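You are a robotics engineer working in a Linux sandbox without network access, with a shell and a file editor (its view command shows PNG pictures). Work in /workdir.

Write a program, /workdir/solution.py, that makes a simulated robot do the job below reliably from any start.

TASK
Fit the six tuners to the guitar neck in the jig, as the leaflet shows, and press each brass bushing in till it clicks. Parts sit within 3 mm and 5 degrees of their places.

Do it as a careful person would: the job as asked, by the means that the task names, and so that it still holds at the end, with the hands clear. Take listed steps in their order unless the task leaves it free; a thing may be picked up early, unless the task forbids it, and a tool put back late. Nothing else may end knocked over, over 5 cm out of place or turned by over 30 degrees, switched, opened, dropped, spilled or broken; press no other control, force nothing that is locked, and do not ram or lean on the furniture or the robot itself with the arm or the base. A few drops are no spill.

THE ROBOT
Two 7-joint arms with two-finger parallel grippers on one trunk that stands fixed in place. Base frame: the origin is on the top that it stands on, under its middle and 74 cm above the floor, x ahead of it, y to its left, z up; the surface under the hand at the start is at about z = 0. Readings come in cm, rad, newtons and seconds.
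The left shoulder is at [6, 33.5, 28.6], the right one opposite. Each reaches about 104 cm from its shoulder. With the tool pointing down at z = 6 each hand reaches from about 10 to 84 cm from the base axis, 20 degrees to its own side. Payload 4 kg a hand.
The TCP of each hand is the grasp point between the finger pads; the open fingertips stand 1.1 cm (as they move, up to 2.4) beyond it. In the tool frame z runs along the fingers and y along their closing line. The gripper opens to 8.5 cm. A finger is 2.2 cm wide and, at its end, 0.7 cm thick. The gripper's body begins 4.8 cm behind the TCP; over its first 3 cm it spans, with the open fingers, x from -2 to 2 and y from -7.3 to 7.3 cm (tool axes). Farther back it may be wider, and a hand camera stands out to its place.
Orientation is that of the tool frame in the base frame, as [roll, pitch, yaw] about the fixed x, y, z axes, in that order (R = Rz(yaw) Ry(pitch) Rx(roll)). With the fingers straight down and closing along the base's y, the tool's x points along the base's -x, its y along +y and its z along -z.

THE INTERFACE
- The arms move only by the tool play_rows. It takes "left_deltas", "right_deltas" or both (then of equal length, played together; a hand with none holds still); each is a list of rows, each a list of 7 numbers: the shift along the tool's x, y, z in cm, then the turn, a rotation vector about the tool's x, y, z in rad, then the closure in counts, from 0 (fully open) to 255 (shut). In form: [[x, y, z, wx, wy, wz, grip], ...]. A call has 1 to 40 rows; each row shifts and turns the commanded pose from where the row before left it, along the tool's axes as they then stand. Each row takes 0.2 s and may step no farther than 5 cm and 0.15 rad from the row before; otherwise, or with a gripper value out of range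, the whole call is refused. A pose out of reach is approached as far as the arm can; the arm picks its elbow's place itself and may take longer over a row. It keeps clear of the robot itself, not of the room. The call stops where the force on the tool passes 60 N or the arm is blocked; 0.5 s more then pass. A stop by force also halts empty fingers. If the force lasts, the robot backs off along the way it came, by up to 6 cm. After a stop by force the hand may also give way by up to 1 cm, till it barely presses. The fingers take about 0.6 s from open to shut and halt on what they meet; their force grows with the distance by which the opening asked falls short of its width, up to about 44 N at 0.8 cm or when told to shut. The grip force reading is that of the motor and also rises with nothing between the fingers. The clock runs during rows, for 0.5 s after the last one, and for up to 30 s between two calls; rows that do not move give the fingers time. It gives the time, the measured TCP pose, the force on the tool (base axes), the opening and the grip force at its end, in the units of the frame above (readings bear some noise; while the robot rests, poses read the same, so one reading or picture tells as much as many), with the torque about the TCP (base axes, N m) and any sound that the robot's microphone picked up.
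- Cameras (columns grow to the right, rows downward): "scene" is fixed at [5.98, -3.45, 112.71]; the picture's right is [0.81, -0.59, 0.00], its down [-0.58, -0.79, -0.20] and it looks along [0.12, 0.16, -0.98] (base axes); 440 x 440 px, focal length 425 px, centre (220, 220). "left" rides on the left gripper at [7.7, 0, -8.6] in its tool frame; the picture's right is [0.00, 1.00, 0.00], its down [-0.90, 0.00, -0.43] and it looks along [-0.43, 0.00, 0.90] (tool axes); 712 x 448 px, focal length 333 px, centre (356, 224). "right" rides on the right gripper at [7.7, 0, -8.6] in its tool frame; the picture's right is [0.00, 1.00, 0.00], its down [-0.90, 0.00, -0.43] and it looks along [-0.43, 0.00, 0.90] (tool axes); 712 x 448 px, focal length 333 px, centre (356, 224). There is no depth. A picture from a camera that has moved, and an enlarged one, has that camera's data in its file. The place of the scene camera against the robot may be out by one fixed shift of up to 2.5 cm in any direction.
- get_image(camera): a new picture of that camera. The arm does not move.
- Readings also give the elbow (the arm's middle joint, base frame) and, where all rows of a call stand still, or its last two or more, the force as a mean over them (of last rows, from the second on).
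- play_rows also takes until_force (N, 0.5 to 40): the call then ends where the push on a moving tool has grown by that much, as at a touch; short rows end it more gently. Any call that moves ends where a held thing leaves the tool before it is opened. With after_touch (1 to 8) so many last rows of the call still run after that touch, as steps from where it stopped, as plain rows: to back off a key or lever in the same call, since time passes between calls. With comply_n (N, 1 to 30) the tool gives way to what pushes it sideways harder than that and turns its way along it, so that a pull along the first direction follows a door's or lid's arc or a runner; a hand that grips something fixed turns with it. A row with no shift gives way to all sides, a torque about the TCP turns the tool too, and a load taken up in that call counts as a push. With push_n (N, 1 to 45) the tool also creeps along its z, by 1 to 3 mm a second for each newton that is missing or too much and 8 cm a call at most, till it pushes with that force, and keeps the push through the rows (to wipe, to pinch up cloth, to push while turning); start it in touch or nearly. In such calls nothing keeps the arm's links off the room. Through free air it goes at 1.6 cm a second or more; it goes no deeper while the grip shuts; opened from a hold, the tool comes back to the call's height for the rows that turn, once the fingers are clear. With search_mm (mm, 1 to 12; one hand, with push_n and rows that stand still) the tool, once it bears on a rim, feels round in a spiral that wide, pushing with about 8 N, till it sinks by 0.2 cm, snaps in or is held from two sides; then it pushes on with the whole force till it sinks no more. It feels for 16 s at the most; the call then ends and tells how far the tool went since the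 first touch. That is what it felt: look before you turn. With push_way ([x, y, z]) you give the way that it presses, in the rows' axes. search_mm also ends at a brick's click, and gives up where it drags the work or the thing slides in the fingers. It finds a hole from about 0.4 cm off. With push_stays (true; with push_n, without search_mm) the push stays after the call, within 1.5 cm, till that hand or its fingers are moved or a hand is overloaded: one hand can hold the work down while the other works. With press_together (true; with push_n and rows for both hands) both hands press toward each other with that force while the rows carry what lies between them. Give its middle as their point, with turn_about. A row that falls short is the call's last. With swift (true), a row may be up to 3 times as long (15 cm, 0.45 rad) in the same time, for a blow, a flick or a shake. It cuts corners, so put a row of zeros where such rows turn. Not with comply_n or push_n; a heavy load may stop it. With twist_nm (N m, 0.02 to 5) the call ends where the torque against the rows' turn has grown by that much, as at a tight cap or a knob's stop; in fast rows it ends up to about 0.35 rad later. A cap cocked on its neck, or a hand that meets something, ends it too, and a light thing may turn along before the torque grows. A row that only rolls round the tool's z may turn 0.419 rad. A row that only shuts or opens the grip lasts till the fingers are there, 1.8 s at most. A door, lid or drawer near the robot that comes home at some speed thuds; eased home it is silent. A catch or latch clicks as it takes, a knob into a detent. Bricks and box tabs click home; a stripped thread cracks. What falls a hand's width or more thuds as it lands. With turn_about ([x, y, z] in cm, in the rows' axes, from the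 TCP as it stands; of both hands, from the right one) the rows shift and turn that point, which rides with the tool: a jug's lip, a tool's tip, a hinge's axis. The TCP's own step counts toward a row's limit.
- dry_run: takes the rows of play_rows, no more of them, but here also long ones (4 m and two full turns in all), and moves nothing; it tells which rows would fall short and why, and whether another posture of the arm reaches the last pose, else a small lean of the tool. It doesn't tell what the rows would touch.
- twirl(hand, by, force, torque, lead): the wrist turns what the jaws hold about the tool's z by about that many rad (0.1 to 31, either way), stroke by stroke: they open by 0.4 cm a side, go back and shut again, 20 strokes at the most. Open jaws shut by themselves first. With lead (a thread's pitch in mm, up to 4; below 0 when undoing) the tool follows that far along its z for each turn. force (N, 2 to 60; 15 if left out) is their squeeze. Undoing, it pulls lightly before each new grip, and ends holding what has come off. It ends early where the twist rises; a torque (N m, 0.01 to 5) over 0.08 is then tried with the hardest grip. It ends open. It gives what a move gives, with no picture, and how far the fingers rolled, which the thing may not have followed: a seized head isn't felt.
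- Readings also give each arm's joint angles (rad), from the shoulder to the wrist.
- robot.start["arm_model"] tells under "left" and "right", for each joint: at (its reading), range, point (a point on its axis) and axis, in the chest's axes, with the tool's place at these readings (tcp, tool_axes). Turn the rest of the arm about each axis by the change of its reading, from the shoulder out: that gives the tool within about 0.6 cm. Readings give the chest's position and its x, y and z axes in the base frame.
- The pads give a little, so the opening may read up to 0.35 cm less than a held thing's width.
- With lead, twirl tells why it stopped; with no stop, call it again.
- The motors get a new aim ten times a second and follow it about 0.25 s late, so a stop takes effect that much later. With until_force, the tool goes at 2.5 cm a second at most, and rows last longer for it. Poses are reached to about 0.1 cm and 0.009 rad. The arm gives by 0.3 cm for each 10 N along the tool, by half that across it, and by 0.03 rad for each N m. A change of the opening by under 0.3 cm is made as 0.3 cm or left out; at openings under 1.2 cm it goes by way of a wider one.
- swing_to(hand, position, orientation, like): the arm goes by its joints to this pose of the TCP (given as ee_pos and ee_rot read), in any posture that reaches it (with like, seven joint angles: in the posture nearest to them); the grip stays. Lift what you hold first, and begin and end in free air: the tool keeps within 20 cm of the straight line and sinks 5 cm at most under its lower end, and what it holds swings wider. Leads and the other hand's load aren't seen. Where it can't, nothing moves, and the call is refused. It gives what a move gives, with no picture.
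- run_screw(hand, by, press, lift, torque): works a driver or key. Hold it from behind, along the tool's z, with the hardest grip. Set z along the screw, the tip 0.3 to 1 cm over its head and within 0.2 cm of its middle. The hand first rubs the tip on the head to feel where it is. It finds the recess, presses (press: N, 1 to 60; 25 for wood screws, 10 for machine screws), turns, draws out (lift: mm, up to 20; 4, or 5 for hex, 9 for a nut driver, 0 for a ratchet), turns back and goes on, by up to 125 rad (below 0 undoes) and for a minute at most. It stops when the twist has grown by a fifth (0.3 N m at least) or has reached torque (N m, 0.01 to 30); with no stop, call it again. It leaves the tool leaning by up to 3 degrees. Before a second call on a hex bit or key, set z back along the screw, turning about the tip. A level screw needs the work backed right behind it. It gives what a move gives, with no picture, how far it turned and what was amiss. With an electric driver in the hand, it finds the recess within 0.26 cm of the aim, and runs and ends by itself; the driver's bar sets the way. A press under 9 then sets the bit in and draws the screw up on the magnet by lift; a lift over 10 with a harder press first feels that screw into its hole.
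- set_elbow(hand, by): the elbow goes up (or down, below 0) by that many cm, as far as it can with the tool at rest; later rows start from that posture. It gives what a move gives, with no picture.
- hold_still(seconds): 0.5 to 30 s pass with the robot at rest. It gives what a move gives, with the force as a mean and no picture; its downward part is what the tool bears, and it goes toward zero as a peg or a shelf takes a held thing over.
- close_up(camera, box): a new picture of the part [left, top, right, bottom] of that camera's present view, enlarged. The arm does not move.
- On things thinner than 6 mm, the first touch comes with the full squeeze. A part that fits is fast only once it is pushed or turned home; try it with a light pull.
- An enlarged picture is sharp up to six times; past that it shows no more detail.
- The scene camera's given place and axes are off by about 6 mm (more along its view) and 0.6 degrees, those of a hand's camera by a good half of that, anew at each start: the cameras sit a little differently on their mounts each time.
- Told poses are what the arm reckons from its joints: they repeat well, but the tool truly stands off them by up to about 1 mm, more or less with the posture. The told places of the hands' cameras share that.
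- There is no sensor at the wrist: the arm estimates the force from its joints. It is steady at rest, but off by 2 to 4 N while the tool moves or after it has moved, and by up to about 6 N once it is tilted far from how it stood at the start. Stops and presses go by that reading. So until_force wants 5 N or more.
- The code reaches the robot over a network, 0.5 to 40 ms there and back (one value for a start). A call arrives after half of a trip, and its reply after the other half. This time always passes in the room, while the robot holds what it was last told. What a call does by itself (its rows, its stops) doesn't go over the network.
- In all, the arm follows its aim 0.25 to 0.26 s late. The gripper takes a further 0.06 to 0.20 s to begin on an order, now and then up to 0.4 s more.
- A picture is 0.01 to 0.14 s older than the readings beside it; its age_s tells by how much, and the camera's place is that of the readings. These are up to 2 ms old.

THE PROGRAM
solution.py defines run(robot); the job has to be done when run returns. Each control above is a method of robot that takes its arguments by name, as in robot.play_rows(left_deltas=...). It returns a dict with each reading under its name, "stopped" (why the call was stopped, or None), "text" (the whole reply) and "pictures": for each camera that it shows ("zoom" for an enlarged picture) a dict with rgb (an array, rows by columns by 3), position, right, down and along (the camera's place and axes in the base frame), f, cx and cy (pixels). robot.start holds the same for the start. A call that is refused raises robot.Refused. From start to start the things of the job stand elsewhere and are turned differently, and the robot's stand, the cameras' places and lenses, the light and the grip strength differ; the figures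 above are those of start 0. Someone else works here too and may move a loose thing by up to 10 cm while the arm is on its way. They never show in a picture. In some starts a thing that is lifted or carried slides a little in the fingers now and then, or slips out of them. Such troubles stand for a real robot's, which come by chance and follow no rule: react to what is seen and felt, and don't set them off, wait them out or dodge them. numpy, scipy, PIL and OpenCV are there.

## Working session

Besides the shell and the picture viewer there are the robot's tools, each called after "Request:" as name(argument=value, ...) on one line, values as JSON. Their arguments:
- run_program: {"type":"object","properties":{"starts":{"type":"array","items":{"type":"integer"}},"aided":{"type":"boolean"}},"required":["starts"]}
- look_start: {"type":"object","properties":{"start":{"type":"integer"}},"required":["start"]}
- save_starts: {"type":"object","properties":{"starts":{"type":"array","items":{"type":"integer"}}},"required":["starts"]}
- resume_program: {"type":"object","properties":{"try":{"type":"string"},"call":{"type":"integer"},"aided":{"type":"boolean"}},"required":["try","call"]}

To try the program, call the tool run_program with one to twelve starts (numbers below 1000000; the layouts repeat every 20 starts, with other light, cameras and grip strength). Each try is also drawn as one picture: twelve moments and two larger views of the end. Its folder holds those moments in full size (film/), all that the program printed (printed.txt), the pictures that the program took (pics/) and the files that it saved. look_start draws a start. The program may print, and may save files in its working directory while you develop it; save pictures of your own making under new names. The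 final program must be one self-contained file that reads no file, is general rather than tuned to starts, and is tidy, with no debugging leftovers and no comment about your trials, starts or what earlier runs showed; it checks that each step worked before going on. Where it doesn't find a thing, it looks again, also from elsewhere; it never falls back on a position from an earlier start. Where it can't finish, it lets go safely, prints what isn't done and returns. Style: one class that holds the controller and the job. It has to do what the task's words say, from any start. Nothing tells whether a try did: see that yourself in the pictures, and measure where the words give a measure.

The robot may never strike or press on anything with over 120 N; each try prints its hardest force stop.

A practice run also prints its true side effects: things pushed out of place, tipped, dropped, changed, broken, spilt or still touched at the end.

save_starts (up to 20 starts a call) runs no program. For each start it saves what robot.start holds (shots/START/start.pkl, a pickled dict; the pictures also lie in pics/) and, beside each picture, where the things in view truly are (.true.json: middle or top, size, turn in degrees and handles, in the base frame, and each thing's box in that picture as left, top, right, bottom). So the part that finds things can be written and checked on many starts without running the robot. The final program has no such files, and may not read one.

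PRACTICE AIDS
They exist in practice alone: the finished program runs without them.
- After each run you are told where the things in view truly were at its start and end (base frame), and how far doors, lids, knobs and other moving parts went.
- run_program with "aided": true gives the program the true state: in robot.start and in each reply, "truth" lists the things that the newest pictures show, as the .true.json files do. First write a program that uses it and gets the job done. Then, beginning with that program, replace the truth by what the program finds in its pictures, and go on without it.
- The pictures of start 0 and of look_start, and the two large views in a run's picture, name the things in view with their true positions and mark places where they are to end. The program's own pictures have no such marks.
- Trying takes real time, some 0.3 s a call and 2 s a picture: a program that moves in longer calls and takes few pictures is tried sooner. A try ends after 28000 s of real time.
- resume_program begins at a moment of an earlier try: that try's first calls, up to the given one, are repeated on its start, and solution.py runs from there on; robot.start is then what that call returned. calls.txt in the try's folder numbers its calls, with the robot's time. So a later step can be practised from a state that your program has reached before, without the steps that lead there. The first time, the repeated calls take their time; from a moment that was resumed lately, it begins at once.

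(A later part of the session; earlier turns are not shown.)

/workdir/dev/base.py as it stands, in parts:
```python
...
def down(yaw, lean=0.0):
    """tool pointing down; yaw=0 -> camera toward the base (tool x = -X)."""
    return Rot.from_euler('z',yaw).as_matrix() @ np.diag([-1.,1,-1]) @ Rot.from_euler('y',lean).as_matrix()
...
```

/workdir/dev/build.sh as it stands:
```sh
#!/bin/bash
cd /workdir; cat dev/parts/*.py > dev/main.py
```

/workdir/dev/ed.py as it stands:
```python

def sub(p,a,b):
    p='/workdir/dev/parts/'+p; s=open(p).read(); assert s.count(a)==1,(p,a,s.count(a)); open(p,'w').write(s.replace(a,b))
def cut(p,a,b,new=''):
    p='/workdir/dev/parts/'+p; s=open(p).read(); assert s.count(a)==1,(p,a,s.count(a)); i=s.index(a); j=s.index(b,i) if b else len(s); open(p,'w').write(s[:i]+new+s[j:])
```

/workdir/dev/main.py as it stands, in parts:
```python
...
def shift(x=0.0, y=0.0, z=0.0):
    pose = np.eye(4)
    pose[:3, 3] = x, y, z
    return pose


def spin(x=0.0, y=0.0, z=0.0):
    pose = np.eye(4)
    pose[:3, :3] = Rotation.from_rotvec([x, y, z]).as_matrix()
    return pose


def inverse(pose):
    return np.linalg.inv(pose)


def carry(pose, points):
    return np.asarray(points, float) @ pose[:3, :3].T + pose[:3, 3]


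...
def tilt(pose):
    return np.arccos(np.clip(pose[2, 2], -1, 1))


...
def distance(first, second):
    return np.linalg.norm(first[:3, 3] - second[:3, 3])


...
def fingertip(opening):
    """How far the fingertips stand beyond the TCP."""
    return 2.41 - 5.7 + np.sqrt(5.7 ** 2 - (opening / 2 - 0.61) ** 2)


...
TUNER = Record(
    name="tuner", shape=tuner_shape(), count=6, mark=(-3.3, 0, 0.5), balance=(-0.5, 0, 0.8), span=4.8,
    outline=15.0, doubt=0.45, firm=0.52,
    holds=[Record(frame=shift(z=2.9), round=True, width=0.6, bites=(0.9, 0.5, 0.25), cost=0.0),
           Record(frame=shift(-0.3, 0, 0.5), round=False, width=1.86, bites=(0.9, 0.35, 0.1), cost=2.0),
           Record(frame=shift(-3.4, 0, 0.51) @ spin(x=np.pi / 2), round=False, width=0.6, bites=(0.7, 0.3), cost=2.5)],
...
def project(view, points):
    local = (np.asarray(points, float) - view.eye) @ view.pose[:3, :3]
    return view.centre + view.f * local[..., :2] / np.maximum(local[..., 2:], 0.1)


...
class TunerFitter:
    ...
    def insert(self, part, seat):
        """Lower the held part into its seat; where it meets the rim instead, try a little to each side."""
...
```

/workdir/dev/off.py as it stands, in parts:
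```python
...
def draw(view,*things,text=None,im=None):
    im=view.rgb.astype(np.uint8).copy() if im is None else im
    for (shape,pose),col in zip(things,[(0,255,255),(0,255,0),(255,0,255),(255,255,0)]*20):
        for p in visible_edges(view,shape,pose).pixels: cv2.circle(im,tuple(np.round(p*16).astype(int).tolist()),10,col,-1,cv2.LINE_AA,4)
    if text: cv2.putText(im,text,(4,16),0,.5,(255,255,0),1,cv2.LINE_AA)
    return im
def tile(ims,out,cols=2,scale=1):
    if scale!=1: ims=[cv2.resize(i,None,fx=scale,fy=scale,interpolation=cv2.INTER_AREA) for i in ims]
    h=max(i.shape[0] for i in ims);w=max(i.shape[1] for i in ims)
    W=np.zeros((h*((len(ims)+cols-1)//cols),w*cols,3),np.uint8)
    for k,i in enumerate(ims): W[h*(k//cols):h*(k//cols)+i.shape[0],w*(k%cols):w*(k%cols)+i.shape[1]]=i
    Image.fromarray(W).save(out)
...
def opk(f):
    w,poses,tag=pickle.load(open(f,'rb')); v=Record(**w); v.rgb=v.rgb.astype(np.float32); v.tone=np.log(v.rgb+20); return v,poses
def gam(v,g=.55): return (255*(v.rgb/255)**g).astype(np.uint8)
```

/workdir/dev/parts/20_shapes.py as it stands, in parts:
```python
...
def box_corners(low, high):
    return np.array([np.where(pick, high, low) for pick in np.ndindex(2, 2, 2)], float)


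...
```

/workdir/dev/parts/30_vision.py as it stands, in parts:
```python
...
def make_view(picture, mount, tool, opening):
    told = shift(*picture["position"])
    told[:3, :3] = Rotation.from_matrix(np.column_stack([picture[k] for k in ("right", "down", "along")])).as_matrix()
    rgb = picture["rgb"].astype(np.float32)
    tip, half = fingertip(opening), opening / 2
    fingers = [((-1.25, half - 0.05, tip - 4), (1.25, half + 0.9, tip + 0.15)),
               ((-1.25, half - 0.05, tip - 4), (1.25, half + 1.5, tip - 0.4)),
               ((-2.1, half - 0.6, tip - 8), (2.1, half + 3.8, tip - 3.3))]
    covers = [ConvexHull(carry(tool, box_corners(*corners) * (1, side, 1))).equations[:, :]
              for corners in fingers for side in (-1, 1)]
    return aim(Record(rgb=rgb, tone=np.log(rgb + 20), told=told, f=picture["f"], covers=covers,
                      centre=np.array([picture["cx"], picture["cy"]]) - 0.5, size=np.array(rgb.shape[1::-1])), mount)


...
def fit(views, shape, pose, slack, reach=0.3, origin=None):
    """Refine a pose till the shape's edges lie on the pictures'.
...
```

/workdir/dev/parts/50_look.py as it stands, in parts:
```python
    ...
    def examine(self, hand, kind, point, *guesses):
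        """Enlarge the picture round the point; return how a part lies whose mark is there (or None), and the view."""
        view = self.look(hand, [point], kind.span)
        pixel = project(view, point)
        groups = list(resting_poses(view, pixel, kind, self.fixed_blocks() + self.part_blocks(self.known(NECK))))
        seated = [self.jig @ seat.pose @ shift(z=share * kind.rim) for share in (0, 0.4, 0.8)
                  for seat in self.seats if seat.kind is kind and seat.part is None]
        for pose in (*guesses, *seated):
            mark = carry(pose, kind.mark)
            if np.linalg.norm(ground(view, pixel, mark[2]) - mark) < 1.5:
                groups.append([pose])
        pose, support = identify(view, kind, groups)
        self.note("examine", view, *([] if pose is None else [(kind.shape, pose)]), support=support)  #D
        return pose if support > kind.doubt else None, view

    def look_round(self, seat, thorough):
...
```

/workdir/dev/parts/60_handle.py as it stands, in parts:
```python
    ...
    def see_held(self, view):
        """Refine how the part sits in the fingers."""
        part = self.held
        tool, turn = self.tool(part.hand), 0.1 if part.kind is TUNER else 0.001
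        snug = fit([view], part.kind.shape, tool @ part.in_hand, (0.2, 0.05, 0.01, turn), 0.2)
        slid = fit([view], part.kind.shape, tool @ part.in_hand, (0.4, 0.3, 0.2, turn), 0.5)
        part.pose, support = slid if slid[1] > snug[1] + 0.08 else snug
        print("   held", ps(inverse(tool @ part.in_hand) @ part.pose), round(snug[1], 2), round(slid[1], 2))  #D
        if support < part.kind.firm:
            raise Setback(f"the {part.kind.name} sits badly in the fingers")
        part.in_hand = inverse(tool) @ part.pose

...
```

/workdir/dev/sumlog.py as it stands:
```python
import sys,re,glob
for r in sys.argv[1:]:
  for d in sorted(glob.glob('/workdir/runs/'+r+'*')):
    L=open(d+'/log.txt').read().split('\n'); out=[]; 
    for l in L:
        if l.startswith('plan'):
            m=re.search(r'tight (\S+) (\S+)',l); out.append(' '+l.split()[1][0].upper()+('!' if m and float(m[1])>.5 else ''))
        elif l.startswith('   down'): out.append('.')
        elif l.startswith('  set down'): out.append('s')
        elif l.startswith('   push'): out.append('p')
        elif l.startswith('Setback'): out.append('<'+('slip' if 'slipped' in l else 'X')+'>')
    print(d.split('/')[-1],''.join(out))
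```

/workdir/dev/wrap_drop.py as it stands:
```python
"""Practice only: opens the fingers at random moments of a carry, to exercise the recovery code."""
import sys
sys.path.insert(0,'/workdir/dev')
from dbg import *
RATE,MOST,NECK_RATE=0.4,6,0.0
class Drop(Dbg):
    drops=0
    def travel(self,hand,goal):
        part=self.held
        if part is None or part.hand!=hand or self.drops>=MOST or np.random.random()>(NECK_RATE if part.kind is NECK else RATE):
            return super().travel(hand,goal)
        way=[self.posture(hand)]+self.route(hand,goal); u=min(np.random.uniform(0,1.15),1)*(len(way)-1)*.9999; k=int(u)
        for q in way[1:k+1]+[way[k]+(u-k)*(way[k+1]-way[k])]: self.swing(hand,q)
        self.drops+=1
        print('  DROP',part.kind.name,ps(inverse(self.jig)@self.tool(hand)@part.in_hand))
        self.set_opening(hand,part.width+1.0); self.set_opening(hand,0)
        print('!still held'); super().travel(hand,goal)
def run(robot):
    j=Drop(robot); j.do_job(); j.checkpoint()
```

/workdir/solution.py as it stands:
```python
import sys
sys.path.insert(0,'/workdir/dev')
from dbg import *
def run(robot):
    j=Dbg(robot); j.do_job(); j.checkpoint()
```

```bash
cd /workdir; python3 dev/sumlog.py 043; grep -c "heard: snap" runs/043_start*/log.txt | tr '\n' ' '; echo; grep -B34 -A8 "does not go into" runs/043_start40/log.txt | grep -v -E "state|  at " | cut -c1-130
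```

```text
043_start33  T. T. T. T. T<slip> T. T. N. B.p B.p B..pp B.p B.p B.p
043_start34  T. T<slip> T<slip> T. T. Ts T. Ts T. T<slip> T.. N. B.pp B...p B..p B.p B..p B<X> Bs Bs B..p
043_start35  T.. T. T. T. T. T. N. B...p B<X> B..p B..pp B.p B..p B.pp
043_start36  T. T<slip> T<X> T. T.. T. T........................<X>s T. T<X> T<X> Ts Ts T. N. B<X> B.pp B.pp B..p B.p B.p Bs B.p
043_start37  T. T... T.... T<slip> Ts T. T. T. N. B..p B.p B..pp B.p B<X>s B.p B<slip> B<slip> Bs B<X> Bs B.p
043_start38  T. T. T. T. T. T. N. B.p B..p B..p B..p B...p B.p
043_start39  T. T. T. T. T. T. N. B.p B.p B.p B.p B.p B.p
043_start40  T. T........................<X>s T<X> T. T. T. Ts T. T. N. B...p B.p B.p B.p B.p Bs B.pp
043_start44  T. T. T. T!s T. T. T. N. B.p B.p B.pp B.p B.p B<X> B<X> Bs Bs B.p
043_start45  T.. T.. T<slip> T. T. T. T!<slip> T. N<slip> N. B.p B.p B.p B..p B..p B.p
runs/043_start33/log.txt:6 runs/043_start34/log.txt:6 runs/043_start35/log.txt:6 runs/043_start36/log.txt:6 runs/043_start37/log.txt:6 runs/043_start38/log.txt:6 runs/043_start39/log.txt:6 runs/043_start40/log.txt:6 runs/043_start44/log.txt:6 runs/043_start45/log.txt:6 
plan tuner [24.88 36.58 -0.  ] y-138.5 t0.1 right 1.23 [0.16 0.   4.39] y0.0 t6.0 tight 0.0 6.0 t 186
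  21 examine [25.09 36.36 -0.  ] y-138.6 t0.1 0.84
  22 near [25.1  36.36 -0.  ] y-138.6 t0.1 0.82
  grip 0.61 [-0.    0.05 -0.02] y-0.0 t0.2
   held [0.01 0.04 0.05] y0.1 t0.1 0.83 0.84
  23 seat [32.27 21.04  0.  ] y90.3 t0.1 | [30.3  21.08  7.99] y0.3 t0.5 0.69
   held [0.01 0.06 1.2 ] y-0.2 t18.9 0.69 0.8
  24 seat [32.26 21.09  0.01] y90.3 t0.1 | [30.21 21.07  4.33] y0.0 t18.9 0.72
   down (0, 0, 0) True [0.07 0.02 1.49] y-0.2 t0.2
   down (0, 0, 0) True [0.09 0.03 1.19] y-0.2 t0.2
   down (1, 0, 0) True [0.05 0.07 0.92] y-0.2 t0.1
   down (-1, 0, 0) True [-0.04 -0.02  0.69] y0.2 t0.2
   down (0, 1, 0) True [0.02 0.08 0.54] y0.2 t0.2
   down (0, -1, 0) True [ 0.03 -0.03  0.54] y0.0 t0.3
   held [-0.02 -0.03  0.02] y-0.7 t0.0 0.78 0.74
  25 seat [32.23 21.07  0.01] y90.3 t0.0 | [29.64 21.06  4.16] y-0.3 t0.3 0.75
   down (0, 0, 0) True [-0.08  0.05  1.43] y-0.1 t0.1
   down (0, 0, 0) True [-0.04 -0.02  1.14] y-0.0 t0.3
   down (1, 0, 0) True [ 0.09 -0.07  0.83] y-0.1 t0.2
   down (-1, 0, 0) True [-0.04 -0.05  0.56] y-0.0 t0.3
   down (0, 1, 0) True [ 0.   -0.01  0.55] y-0.0 t0.3
   down (0, -1, 0) True [-0.05 -0.05  0.56] y-0.1 t0.2
   down (0, 0, 1) True [ 0.01 -0.02  0.57] y2.1 t0.3
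   down (0, 0, -1) True [-0.01 -0.05  0.54] y-2.2 t0.3
   down (2, 0, 0) True [ 0.13 -0.06  0.55] y0.1 t0.4
   down (-2, 0, 0) True [-0.04 -0.01  0.55] y0.1 t0.4
   down (1, 1, 0) True [0.07 0.03 0.54] y0.1 t0.4
   down (1, -1, 0) True [ 0.06 -0.05  0.53] y0.1 t0.4
   down (-1, 1, 0) True [-0.01 -0.03  0.54] y0.1 t0.4
   down (-1, -1, 0) True [-0.04 -0.06  0.57] y0.0 t0.3
   down (0, 2, 0) True [-0.02  0.04  0.56] y0.1 t0.4
   down (0, -2, 0) True [-0.01 -0.06  0.54] y0.0 t0.2
   down (3, 0, 0) True [ 0.24 -0.06  0.55] y0.0 t0.3
   down (-3, 0, 0) True [-0.11 -0.02  0.57] y0.1 t0.4
Setback: the tuner does not go into its seat.
  set down [25.08 36.4   1.47] y-138.8 t0.1
plan tuner [25.08 36.4   1.47] y-138.8 t0.1 right 0.95 [0.16 0.   4.39] y0.0 t6.0 tight 0.0 6.0 t 329
  26 examine [25.59 36.61 -0.  ] y-136.1 t0.1 0.83
Setback: the tuner lies otherwise than was thought.
```

View /workdir/runs/043_start40/film.png

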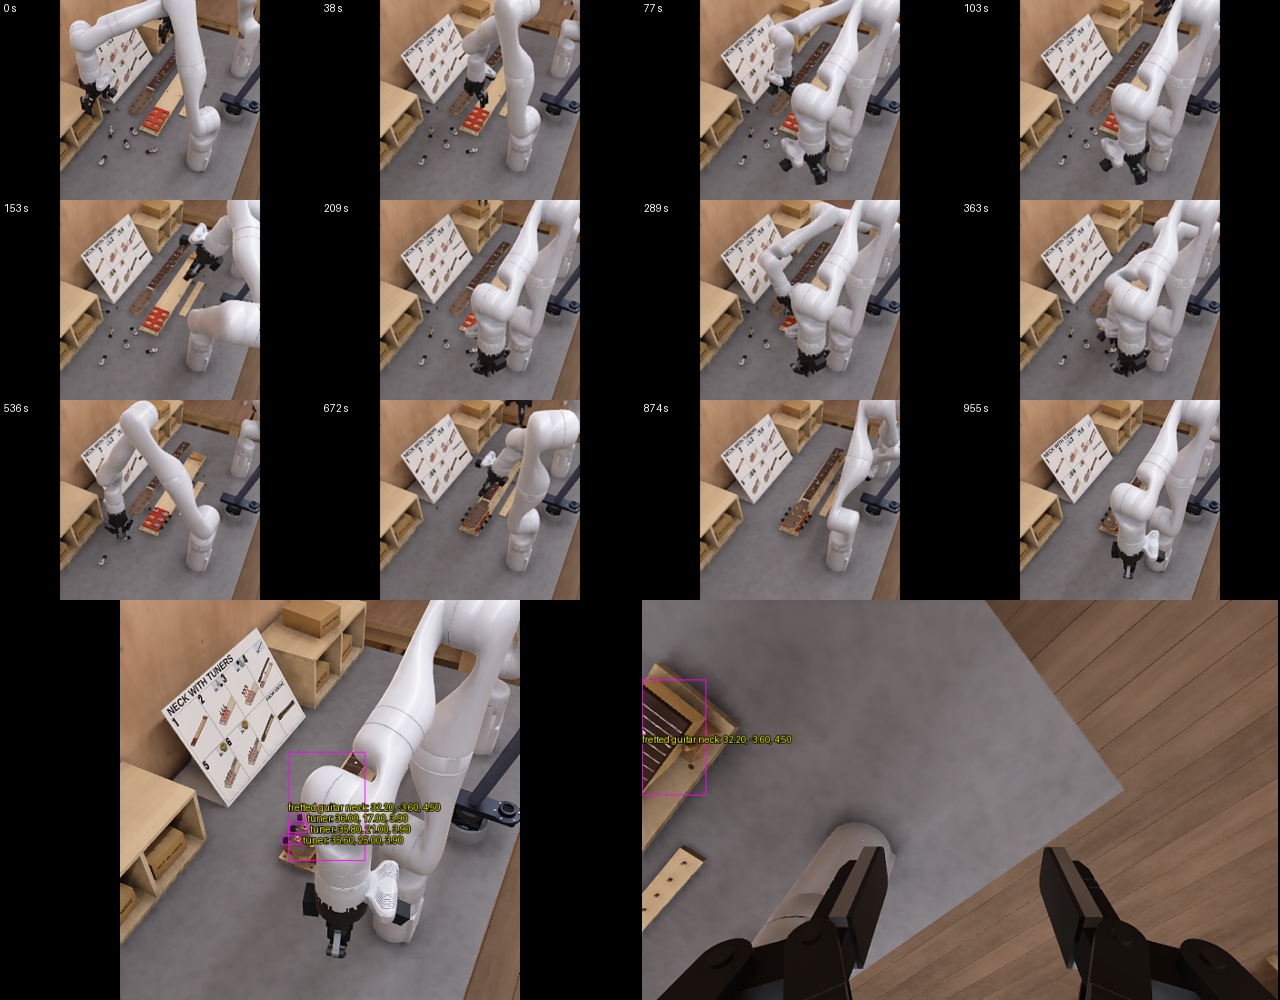

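```bash
cd /workdir; python3 - <<'E'
import cv2,numpy as np,glob
ims=[]
for f in ('runs/043_start40/o024.jpg','runs/043_start40/o025.jpg',sorted(glob.glob('runs/043_start40/o*.jpg'))[-1]):
    im=cv2.imread(f); ims.append((255*(im/255)**.7).astype(np.uint8))
ims.append(np.zeros_like(ims[0]))
cv2.imwrite('/tmp/a.png',np.vstack([np.hstack(ims[:2]),np.hstack(ims[2:])]))
import re
for f in sorted(glob.glob('runs/0[34]*_start*/log.txt')):
    if f[5:8]<'032': continue
    L=open(f).read().split('\n'); kind=None
    for i,l in enumerate(L):
        if l.startswith('plan'): kind=l.split()[1]
        m=re.match(r'   held \[(.*)\] y(\S+) t(\S+)',l)
        if m and (float(m[3])>3 or np.abs(np.array(m[1].split(),float)).max()>.3):
            out=''
            for k in L[i+1:]:
                if k.startswith('   down'): out+='.'
                if k.startswith('Setback'): out+=k[8:]; break
                if k.startswith('   lies'): out+='ok'; break
            print(f[5:16],kind,l.strip(),out)
E
```

```text
032_start4/ bushing held [0.07 0.39 0.13] y0.1 t9.2 0.34 0.43 ........................ the bushing does not go into its seat.
033_start13 tuner held [ 0.14  0.04 -0.06] y-0.3 t3.6 0.7 0.8 .ok
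033_start19 bushing held [-0.06 -0.02  0.  ] y-0.1 t4.5 0.64 0.72 .ok
033_start19 bushing held [-0.36 -0.14 -0.01] y0.0 t0.1 0.36 0.38  the bushing sits badly in the fingers.
040_start7/ tuner held [ 0.3   0.06 -0.24] y0.6 t8.7 0.61 0.75 ..ok
040_start7/ bushing held [ 0.09  0.09 -0.14] y-0.1 t5.6 0.65 0.74 .ok
042_start27 bushing held [ 0.13  0.01 -0.2 ] y-0.1 t3.7 0.57 0.65 ............ok
042_start30 bushing held [ 0.25  0.   -0.33] y-0.0 t0.4 0.67 0.81 .ok
043_start35 bushing held [ 0.3   0.07 -0.27] y-0.4 t10.0 0.56 0.71 ..ok
043_start36 tuner held [0.26 0.01 0.89] y-2.1 t25.7 0.58 0.68 .................. the tuner does not go into its seat.
043_start40 tuner held [0.01 0.06 1.2 ] y-0.2 t18.9 0.69 0.8 ........................ the tuner does not go into its seat.
```

View /tmp/a.png

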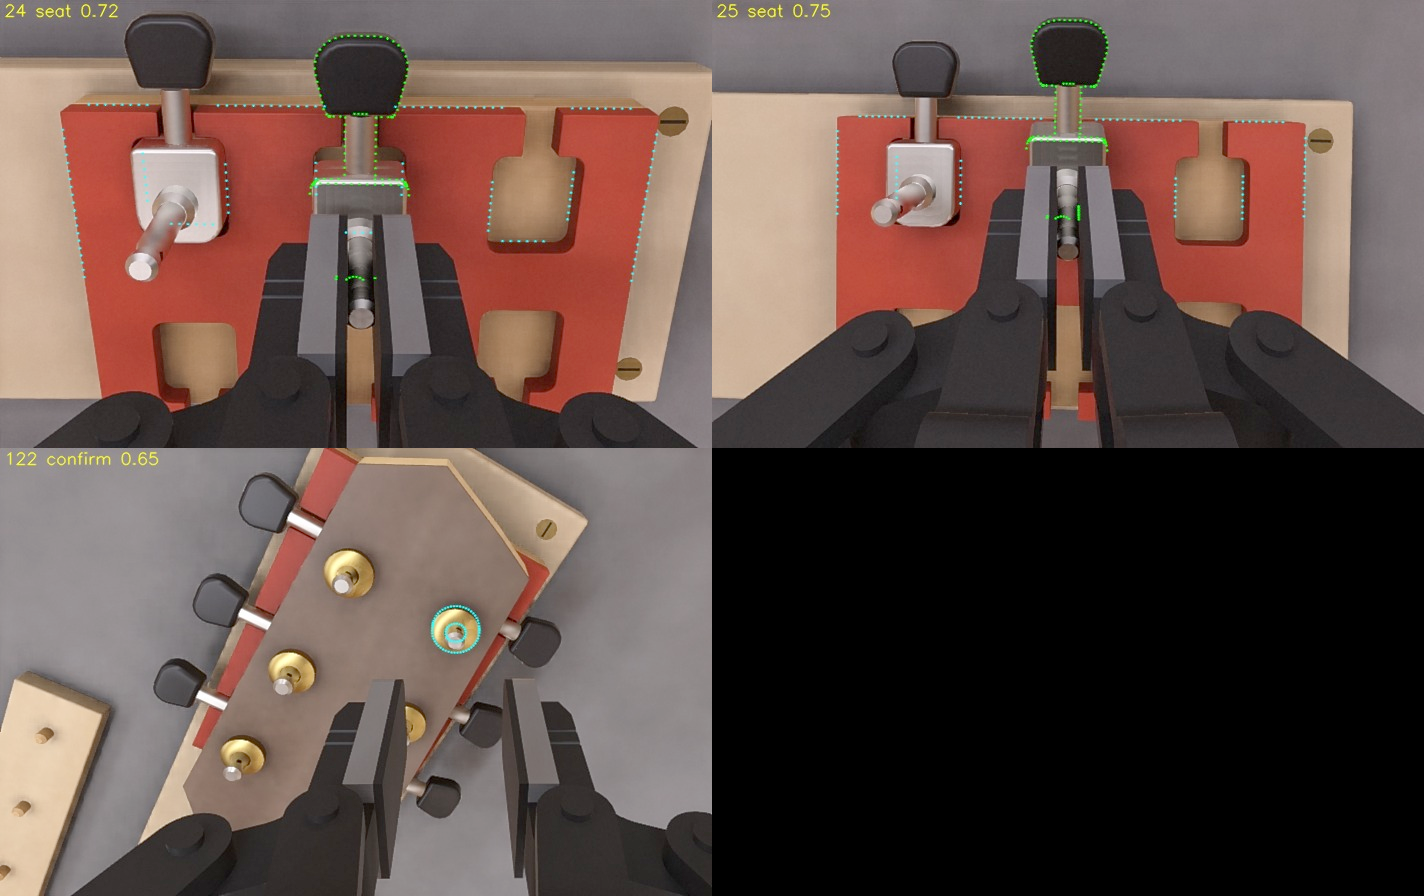

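```bash
cd /workdir; cat > /tmp/t3.py <<'E'
from off import *
import re
M=shift(*CAMERA_IN_TOOL)@spin(y=-CAMERA_PITCH)@spin(z=np.pi/2)
def cases(minrun='032'):
    for f in sorted(glob.glob('runs/0[34]*_start*/log.txt')):
        if f[5:8]<minrun: continue
        L=open(f).read().split('\n'); prev=None
        for i,l in enumerate(L):
            if l.startswith('plan'): kind=l.split()[1]; prev=None
            m=re.match(r'\s+(\d+) near',l)
            if m: prev=('near',int(m[1]))
            m=re.match(r'   held \[(.*)\] y(\S+) t(\S+) (\S+) (\S+)',l)
            if m:
                n=re.match(r'\s+(\d+) seat',L[i+1])
                if n:
                    yield f[:-7],kind,prev,int(n[1]),float(m[3]),np.array(m[1].split(),float),float(m[4]),float(m[5])
                    prev=('seat',int(n[1]))
def before(d,prev,n,off,t):
    v,ps_=opk(d+'o%03d.pk'%n)
    if prev[0]=='seat':
        w,qs=opk(d+'o%03d.pk'%prev[1]); return v,v.told@inverse(w.told)@qs[1],ps_[1]
    return v,None,ps_[1]
if __name__=='__main__':
    ims=[]
    for d,kind,prev,n,t,off,a,b in cases():
        if kind=='tuner' and (t>3 or np.abs(off).max()>.3):
            v,p0,p1=before(d,prev,n,off,t); print(d,prev,n,t,off,a,b)
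            if p0 is None: continue
            w,qs=opk(d+'o%03d.pk'%prev[1])
            for vv,pp in ((w,qs[1]),(v,p0)):
                im=draw(vv,(TUNER.shape,pp),im=gam(vv,.7)); c=project(vv,carry(pp,[(-4.3,-1.5,0.5),(0,1.5,4.6)])); s=np.abs(c[1]-c[0]).max()*.62; m=c.mean(0)
                ims.append(cv2.resize(cv2.getRectSubPix(im,(int(1.2*s),int(2*s)),tuple(m.tolist())),(300,500)))
    tile(ims,'/tmp/a.png',len(ims))
E
dev/pd /tmp/t3.py
```

```text
runs/033_start13/ ('near', 57) 58 3.6 [ 0.14  0.04 -0.06] 0.7 0.8
runs/040_start7/ ('near', 62) 63 8.7 [ 0.3   0.06 -0.24] 0.61 0.75
runs/043_start36/ ('seat', 50) 51 25.7 [0.26 0.01 0.89] 0.58 0.68
runs/043_start40/ ('seat', 23) 24 18.9 [0.01 0.06 1.2 ] 0.69 0.8
```

View /tmp/a.png

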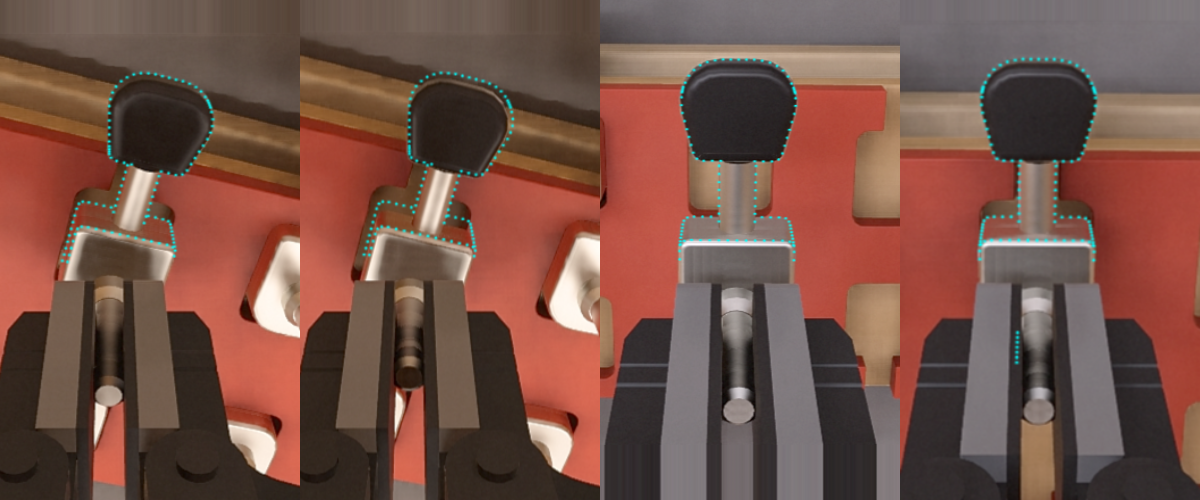

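```bash
cd /workdir; cat > /tmp/t4.py <<'E'
import sys; sys.path.insert(0,'/tmp')
from t3 import *
def covers(v,opening,inner):
    tool=v.told@inverse(M); tip,half=fingertip(opening),opening/2
    fingers=[((-1.25,half-0.05,tip-4),(1.25,half+0.9,tip+0.15)),((-1.25,half-0.05,tip-4),(1.25,half+1.5,tip-0.4)),((-2.1,max(half-0.6,inner),tip-8),(2.1,half+3.8,tip-3.3))]
    v.covers=[ConvexHull(carry(tool,box_corners(*c)*(1,s,1))).equations for c in fingers for s in(-1,1)]
R={}
C=[c for c in cases('040') if c[1]=='tuner']
print(len(C))
for k,(d,kind,prev,n,t,off,a,b) in enumerate(C):
    odd=t>3
    if not odd and k%2: continue
    v,p0,p1=before(d,prev,n,off,t); p=p0 if odd and p0 is not None else p1
    for inner in (-9,0.28):
        covers(v,.6,inner)
        sn=fit([v],TUNER.shape,p,(0.2,0.05,0.01,.1),0.2); sl=fit([v],TUNER.shape,p,(0.4,0.3,0.2,.1),0.5)
        e=inverse(p)@sl[0]; s=inverse(p)@sn[0]
        if odd: print(d,n,inner,'snug',ps(s),round(sn[1],2),'slid',ps(e),round(sl[1],2))
        else: R.setdefault(inner,[]).append((sn[1],sl[1],np.linalg.norm(e[:3,3]),np.degrees(tilt(e)),np.linalg.norm(s[:2,3]),s[0,3]))
for k,r in R.items():
    r=np.array(r); print(k,len(r)); print(np.percentile(r,[0,5,50,90,100],axis=0)); print((r[:,1]>r[:,0]+.08).sum())
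E
dev/pd /tmp/t4.py
```

```text
347
runs/040_start7/ 63 -9 snug [ 0.002 -0.016 -0.006] yaw -0.27 tilt 0.25 0.74 slid [ 0.013  0.009 -0.045] yaw 0.12 tilt 0.31 0.77
runs/040_start7/ 63 0.28 snug [ 0.003  0.009 -0.019] yaw 0.25 tilt 0.58 0.74 slid [ 0.004 -0.037 -0.027] yaw -0.29 tilt 2.53 0.75
runs/043_start36/ 51 -9 snug [ 0.187  0.057 -0.051] yaw 0.85 tilt 0.76 0.57 slid [0.236 0.008 0.857] yaw -2.14 tilt 25.75 0.67
runs/043_start36/ 51 0.28 snug [ 0.175  0.055 -0.035] yaw 0.96 tilt 0.89 0.54 slid [ 0.364  0.139 -0.201] yaw 0.39 tilt 8.36 0.74
runs/043_start40/ 24 -9 snug [ 0.01   0.008 -0.005] yaw 0.21 tilt 0.37 0.71 slid [ 0.031 -0.006  1.163] yaw -0.09 tilt 18.30 0.8
runs/043_start40/ 24 0.28 snug [ 0.011  0.014 -0.011] yaw 0.42 tilt 0.89 0.7 slid [ 0.039 -0.012  1.153] yaw 0.09 tilt 19.02 0.72
-9 173
[[ 0.713  0.488  0.008  0.274  0.    -0.016]
 [ 0.735  0.548  0.013  0.443  0.002 -0.01 ]
 [ 0.803  0.782  0.049  1.948  0.007  0.   ]
 [ 0.852  0.839  0.902 20.275  0.015  0.008]
 [ 0.905  0.905  1.218 24.732  0.029  0.027]]
0
0.28 173
[[ 0.668  0.456  0.003  0.069  0.    -0.014]
 [ 0.706  0.574  0.007  0.325  0.001 -0.008]
 [ 0.772  0.765  0.031  1.183  0.008  0.001]
 [ 0.826  0.813  0.601 13.548  0.018  0.008]
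 [ 0.897  0.899  1.229 23.867  0.05   0.028]]
0
```

```bash
cd /workdir; cat > /tmp/t5.py <<'E'
import sys; sys.path.insert(0,'/tmp')
from t3 import *
exec(open('/tmp/t4.py').read().split('R={}')[0].split('from t3 import *')[1])
rng=np.random.default_rng(0)
def old(v,p,K,turn):
    sn=fit([v],K.shape,p,(0.2,0.05,0.01,turn),0.2); sl=fit([v],K.shape,p,(0.4,0.3,0.2,turn),0.5)
    return sl if sl[1]>sn[1]+.08 else sn
def new(v,p,K,turn):
    sn=fit([v],K.shape,p,(0.2,0.05,0.01,turn),0.2)
    F=[fit([v],K.shape,shift(z=-sag)@p,(0.3,0.06,0.1,turn),0.4) for sag in (0.1,0.3)]
    return max([sn]+[(q,s-.08) for q,s in F if (q-p)[2,3]<.15],key=lambda i:i[1])
for kind,K,op,turn in (('tuner',TUNER,.6,.1),('bushing',BUSHING,1.4,.001)):
    C=[c for c in cases('040') if c[1]==kind and c[4]<2][::4]; R={}
    for d,_,prev,n,t,off,a,b in C:
        v,_,p=before(d,('near',0),n,off,t); tool=v.told@inverse(M)
        g=carry(p,(0,0,3.3 if K is TUNER else .87)); ax=tool[:3,1]
        S=shift(*np.cross(ax,UP)*rng.normal(0,.08))@shift(z=-rng.uniform(.1,.35))@shift(*g)@spin(*ax*rng.uniform(-.17,.17))@shift(*-g)
        for case,p0 in (('still',p),('slid',inverse(S)@p)):
            for name,f,inner in (('old',old,-9),('old+tip',old,.28),('new',new,-9),('new+tip',new,.28)):
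                covers(v,op,inner); q,s=f(v,p0,K,turn); e=inverse(p)@q
                R.setdefault((case,name),[]).append((np.linalg.norm(e[:2,3]),abs(e[2,3]),np.degrees(tilt(e)),s))
    for k,r in R.items():
        r=np.array(r); print(kind,k,len(r),'med',np.median(r,0).round(2),'p90',np.percentile(r[:,:3],90,axis=0).round(2),'max',r[:,:3].max(0).round(2),'min s %.2f'%r[:,3].min())
E
dev/pd /tmp/t5.py
```

```text
tuner ('still', 'old') 86 med [0.01 0.01 0.26 0.8 ] p90 [0.01 0.02 0.58] max [0.02 0.04 0.83] min s 0.71
tuner ('still', 'old+tip') 86 med [0.01 0.01 0.44 0.78] p90 [0.02 0.02 0.73] max [0.03 0.04 1.28] min s 0.67
tuner ('still', 'new') 86 med [0.01 0.01 0.26 0.8 ] p90 [0.01 0.02 0.58] max [0.02 0.04 0.83] min s 0.71
tuner ('still', 'new+tip') 86 med [0.01 0.01 0.44 0.78] p90 [0.02 0.02 0.73] max [0.03 0.04 1.28] min s 0.67
tuner ('slid', 'old') 86 med [0.04 0.15 2.04 0.76] p90 [0.17 0.35 9.55] max [ 0.55  1.16 32.77] min s 0.39
tuner ('slid', 'old+tip') 86 med [0.03 0.09 1.36 0.74] p90 [0.16 0.36 9.09] max [ 0.54  1.2  22.56] min s 0.41
tuner ('slid', 'new') 86 med [0.03 0.07 1.36 0.72] p90 [0.12 0.22 5.91] max [0.4  0.38 9.64] min s 0.46
tuner ('slid', 'new+tip') 86 med [0.03 0.07 1.27 0.7 ] p90 [0.1  0.22 5.44] max [0.29 0.37 9.82] min s 0.53
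bushing ('still', 'old') 81 med [0.01 0.01 0.15 0.76] p90 [0.02 0.02 0.25] max [0.03 0.02 0.36] min s 0.58
bushing ('still', 'old+tip') 81 med [0.01 0.01 0.14 0.79] p90 [0.02 0.03 0.22] max [0.04 0.04 0.35] min s 0.57
bushing ('still', 'new') 81 med [0.01 0.01 0.15 0.76] p90 [0.02 0.02 0.25] max [0.03 0.02 0.36] min s 0.58
bushing ('still', 'new+tip') 81 med [0.01 0.01 0.14 0.79] p90 [0.02 0.03 0.22] max [0.04 0.04 0.35] min s 0.57
bushing ('slid', 'old') 81 med [0.07 0.1  2.23 0.73] p90 [ 0.16  0.26 12.57] max [ 0.38  0.64 33.88] min s 0.46
bushing ('slid', 'old+tip') 81 med [0.06 0.08 1.46 0.78] p90 [0.15 0.22 3.51] max [ 0.3   0.28 14.26] min s 0.57
bushing ('slid', 'new') 81 med [0.06 0.09 1.73 0.69] p90 [0.14 0.23 5.03] max [ 0.16  0.29 12.48] min s 0.47
bushing ('slid', 'new+tip') 81 med [0.06 0.08 1.19 0.72] p90 [0.13 0.22 3.36] max [0.23 0.28 6.37] min s 0.50
```

```bash
cd /workdir; cp -r dev/parts dev/parts_old5; cat > /tmp/e.py <<'E'
from ed import *
sub('30_vision.py','((-2.1, half - 0.6, tip - 8),','((-2.1, max(half - 0.6, 0.28), tip - 8),')
sub('30_vision.py','.equations[:, :]\n              for corners','.equations\n              for corners')
cut('60_handle.py','''        """Refine how the part sits in the fingers."""
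''','''        if support < part.kind.firm''','''        """Refine how the part sits in the fingers: as it was gripped, unless it has clearly slid down."""
        part = self.held
        tool, turn = self.tool(part.hand), 0.1 if part.kind is TUNER else 0.001
        pose = tool @ part.in_hand
        snug = fit([view], part.kind.shape, pose, (0.2, 0.05, 0.01, turn), 0.2)
        slid = [fit([view], part.kind.shape, shift(z=-sag) @ pose, (0.3, 0.06, 0.1, turn), 0.4) for sag in (0.1, 0.3)]
        slid = [item for item in slid if (item[0] - pose)[2, 3] < 0.15 and item[1] > snug[1] + 0.08]
        part.pose, support = max(slid, key=lambda item: item[1], default=snug)
        print("   held", ps(inverse(pose) @ part.pose), round(snug[1], 2), round(support, 2))  #D
''')
E
dev/pd /tmp/e.py; sh dev/build.sh; grep -B6 -A14 "neck slipped" runs/043_start45/log.txt | grep -v -E "state|  at |confirm|lies" | cut -c1-150; echo; grep -B3 -A3 "not where" runs/043_start44/log.txt | grep -v -E "state|  at " | cut -c1-130; echo; grep -B3 -A3 -E "tuner lies otherwise" runs/043_start36/log.txt | grep -v -E "state|  at " | cut -c1-130
```

```text
plan neck [38.99  0.9   0.03] y135.8 t0.1 right 0.17 [-27.     0.     2.92] y0.0 t0.0 t 592
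  68 neck [38.87  0.88  0.02] y136.0 t0.1 0.84
  69 neck [38.86  0.88  0.  ] y136.0 t0.0 0.83
  grip 4.76 [-1.6, -1.5, 1.0] [0.21, 0.14, 0.07]
   >> play_rows ['stopped in row 8 (right hand): the held thing left the tool; the commanded pose is now the measured one']
Setback: the neck slipped out of the fingers.
  neck [np.float64(8.6), np.float64(8.7), 3, np.float64(4.8)] [39.23  1.26  0.05] y136.0 t0.1 0.82
plan neck [39.23  1.26  0.05] y136.0 t0.1 right 0.08 [-27.     0.     2.92] y0.0 t0.0 t 611
  70 neck [39.22  1.27  0.04] y136.1 t0.1 0.83
  71 neck [39.21  1.27  0.04] y136.1 t0.1 0.85
  grip 4.76 [-0.5, -0.4, -1.6] [0.0, 0.1, 0.22]
  lifted 4.76 [0.7, 2.0, -7.1] [-0.25, 0.37, 0.09] [39.28  1.34  5.03] y136.0 t0.2
  72 jig [29.24 -4.85  0.06] y135.2 t0.2 | [29.22 -4.89  0.03] y135.2 t0.3 0.92

plan bushing [24.92 -6.81  1.1 ] y0.0 t179.9 right 12.28 [-0.58 -0.   -1.91] y0.0 t156.0 tight 0.09 6.0 t 742
  113 examine [25.02 -6.87  1.1 ] y0.0 t180.0 0.55
Setback: the bushing is not where it was.
  114 examine [25.03 -6.87  1.1 ] y-0.0 t180.0 0.8
plan bushing [25.03 -6.87  1.1 ] y-0.0 t180.0 left 12.69 [-0.58 -0.   -1.91] y0.0 t156.0 tight 0.0 6.0 t 791
  115 examine [25.13 -6.85  1.1 ] y0.0 t180.0 0.55
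Setback: the bushing is not where it was.
  116 examine [25.03 -6.84  1.1 ] y-0.0 t180.0 0.74

plan tuner [37.33 37.35  0.94] y176.9 t90.1 left 6.66 [-3.4  -2.1   0.51] y-0.0 t90.0 tight 0.0 6.0 t 231
  24 examine [37.22 36.13  1.21] y177.5 t102.1 0.56
Setback: the tuner lies otherwise than was thought.
plan tuner [16.21 33.33  0.  ] y-143.2 t0.2 right 2.06 [-0.46  0.46  4.3 ] y-45.0 t12.0 tight 0.14 6.0 t 272
--
plan tuner [37.22 36.13  1.21] y177.5 t102.1 left 5.98 [0.04 2.09 3.68] y88.9 t54.0 tight 0.12 6.0 t 557
  60 examine [37.24 37.13  0.92] y177.3 t78.0 0.67
Setback: the tuner lies otherwise than was thought.
plan tuner [37.24 37.13  0.92] y177.3 t78.0 left 5.11 [ 0.05 -2.14  3.12] y91.4 t84.0 tight 0.0 6.0 t 567
  61 examine [37.26 37.14  0.91] y177.4 t80.4 0.69
Setback: the tuner lies otherwise than was thought.
plan tuner [37.26 37.14  0.91] y177.4 t80.4 left 7.13 [-3.4  -2.1   0.51] y-0.0 t90.0 tight 0.0 6.0 t 598
```

```bash
cd /workdir; cat > /tmp/e.py <<'E'
from ed import *
sub('50_look.py','''        return pose if support > kind.doubt else None, view
''','''        expected = pose is not None and any(distance(pose, guess) < 0.4 for guess in guesses)
        return pose if support > kind.doubt - 0.1 * expected else None, view
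''')
E
dev/pd /tmp/e.py; sh dev/build.sh; grep -n "^RATE" dev/wrap_drop.py; sed 's/^RATE,MOST,NECK_RATE=.*/RATE,MOST,NECK_RATE=0.3,5,0.2/' dev/wrap_drop.py > solution.py
```

```text
5:RATE,MOST,NECK_RATE=0.4,6,0.0
```

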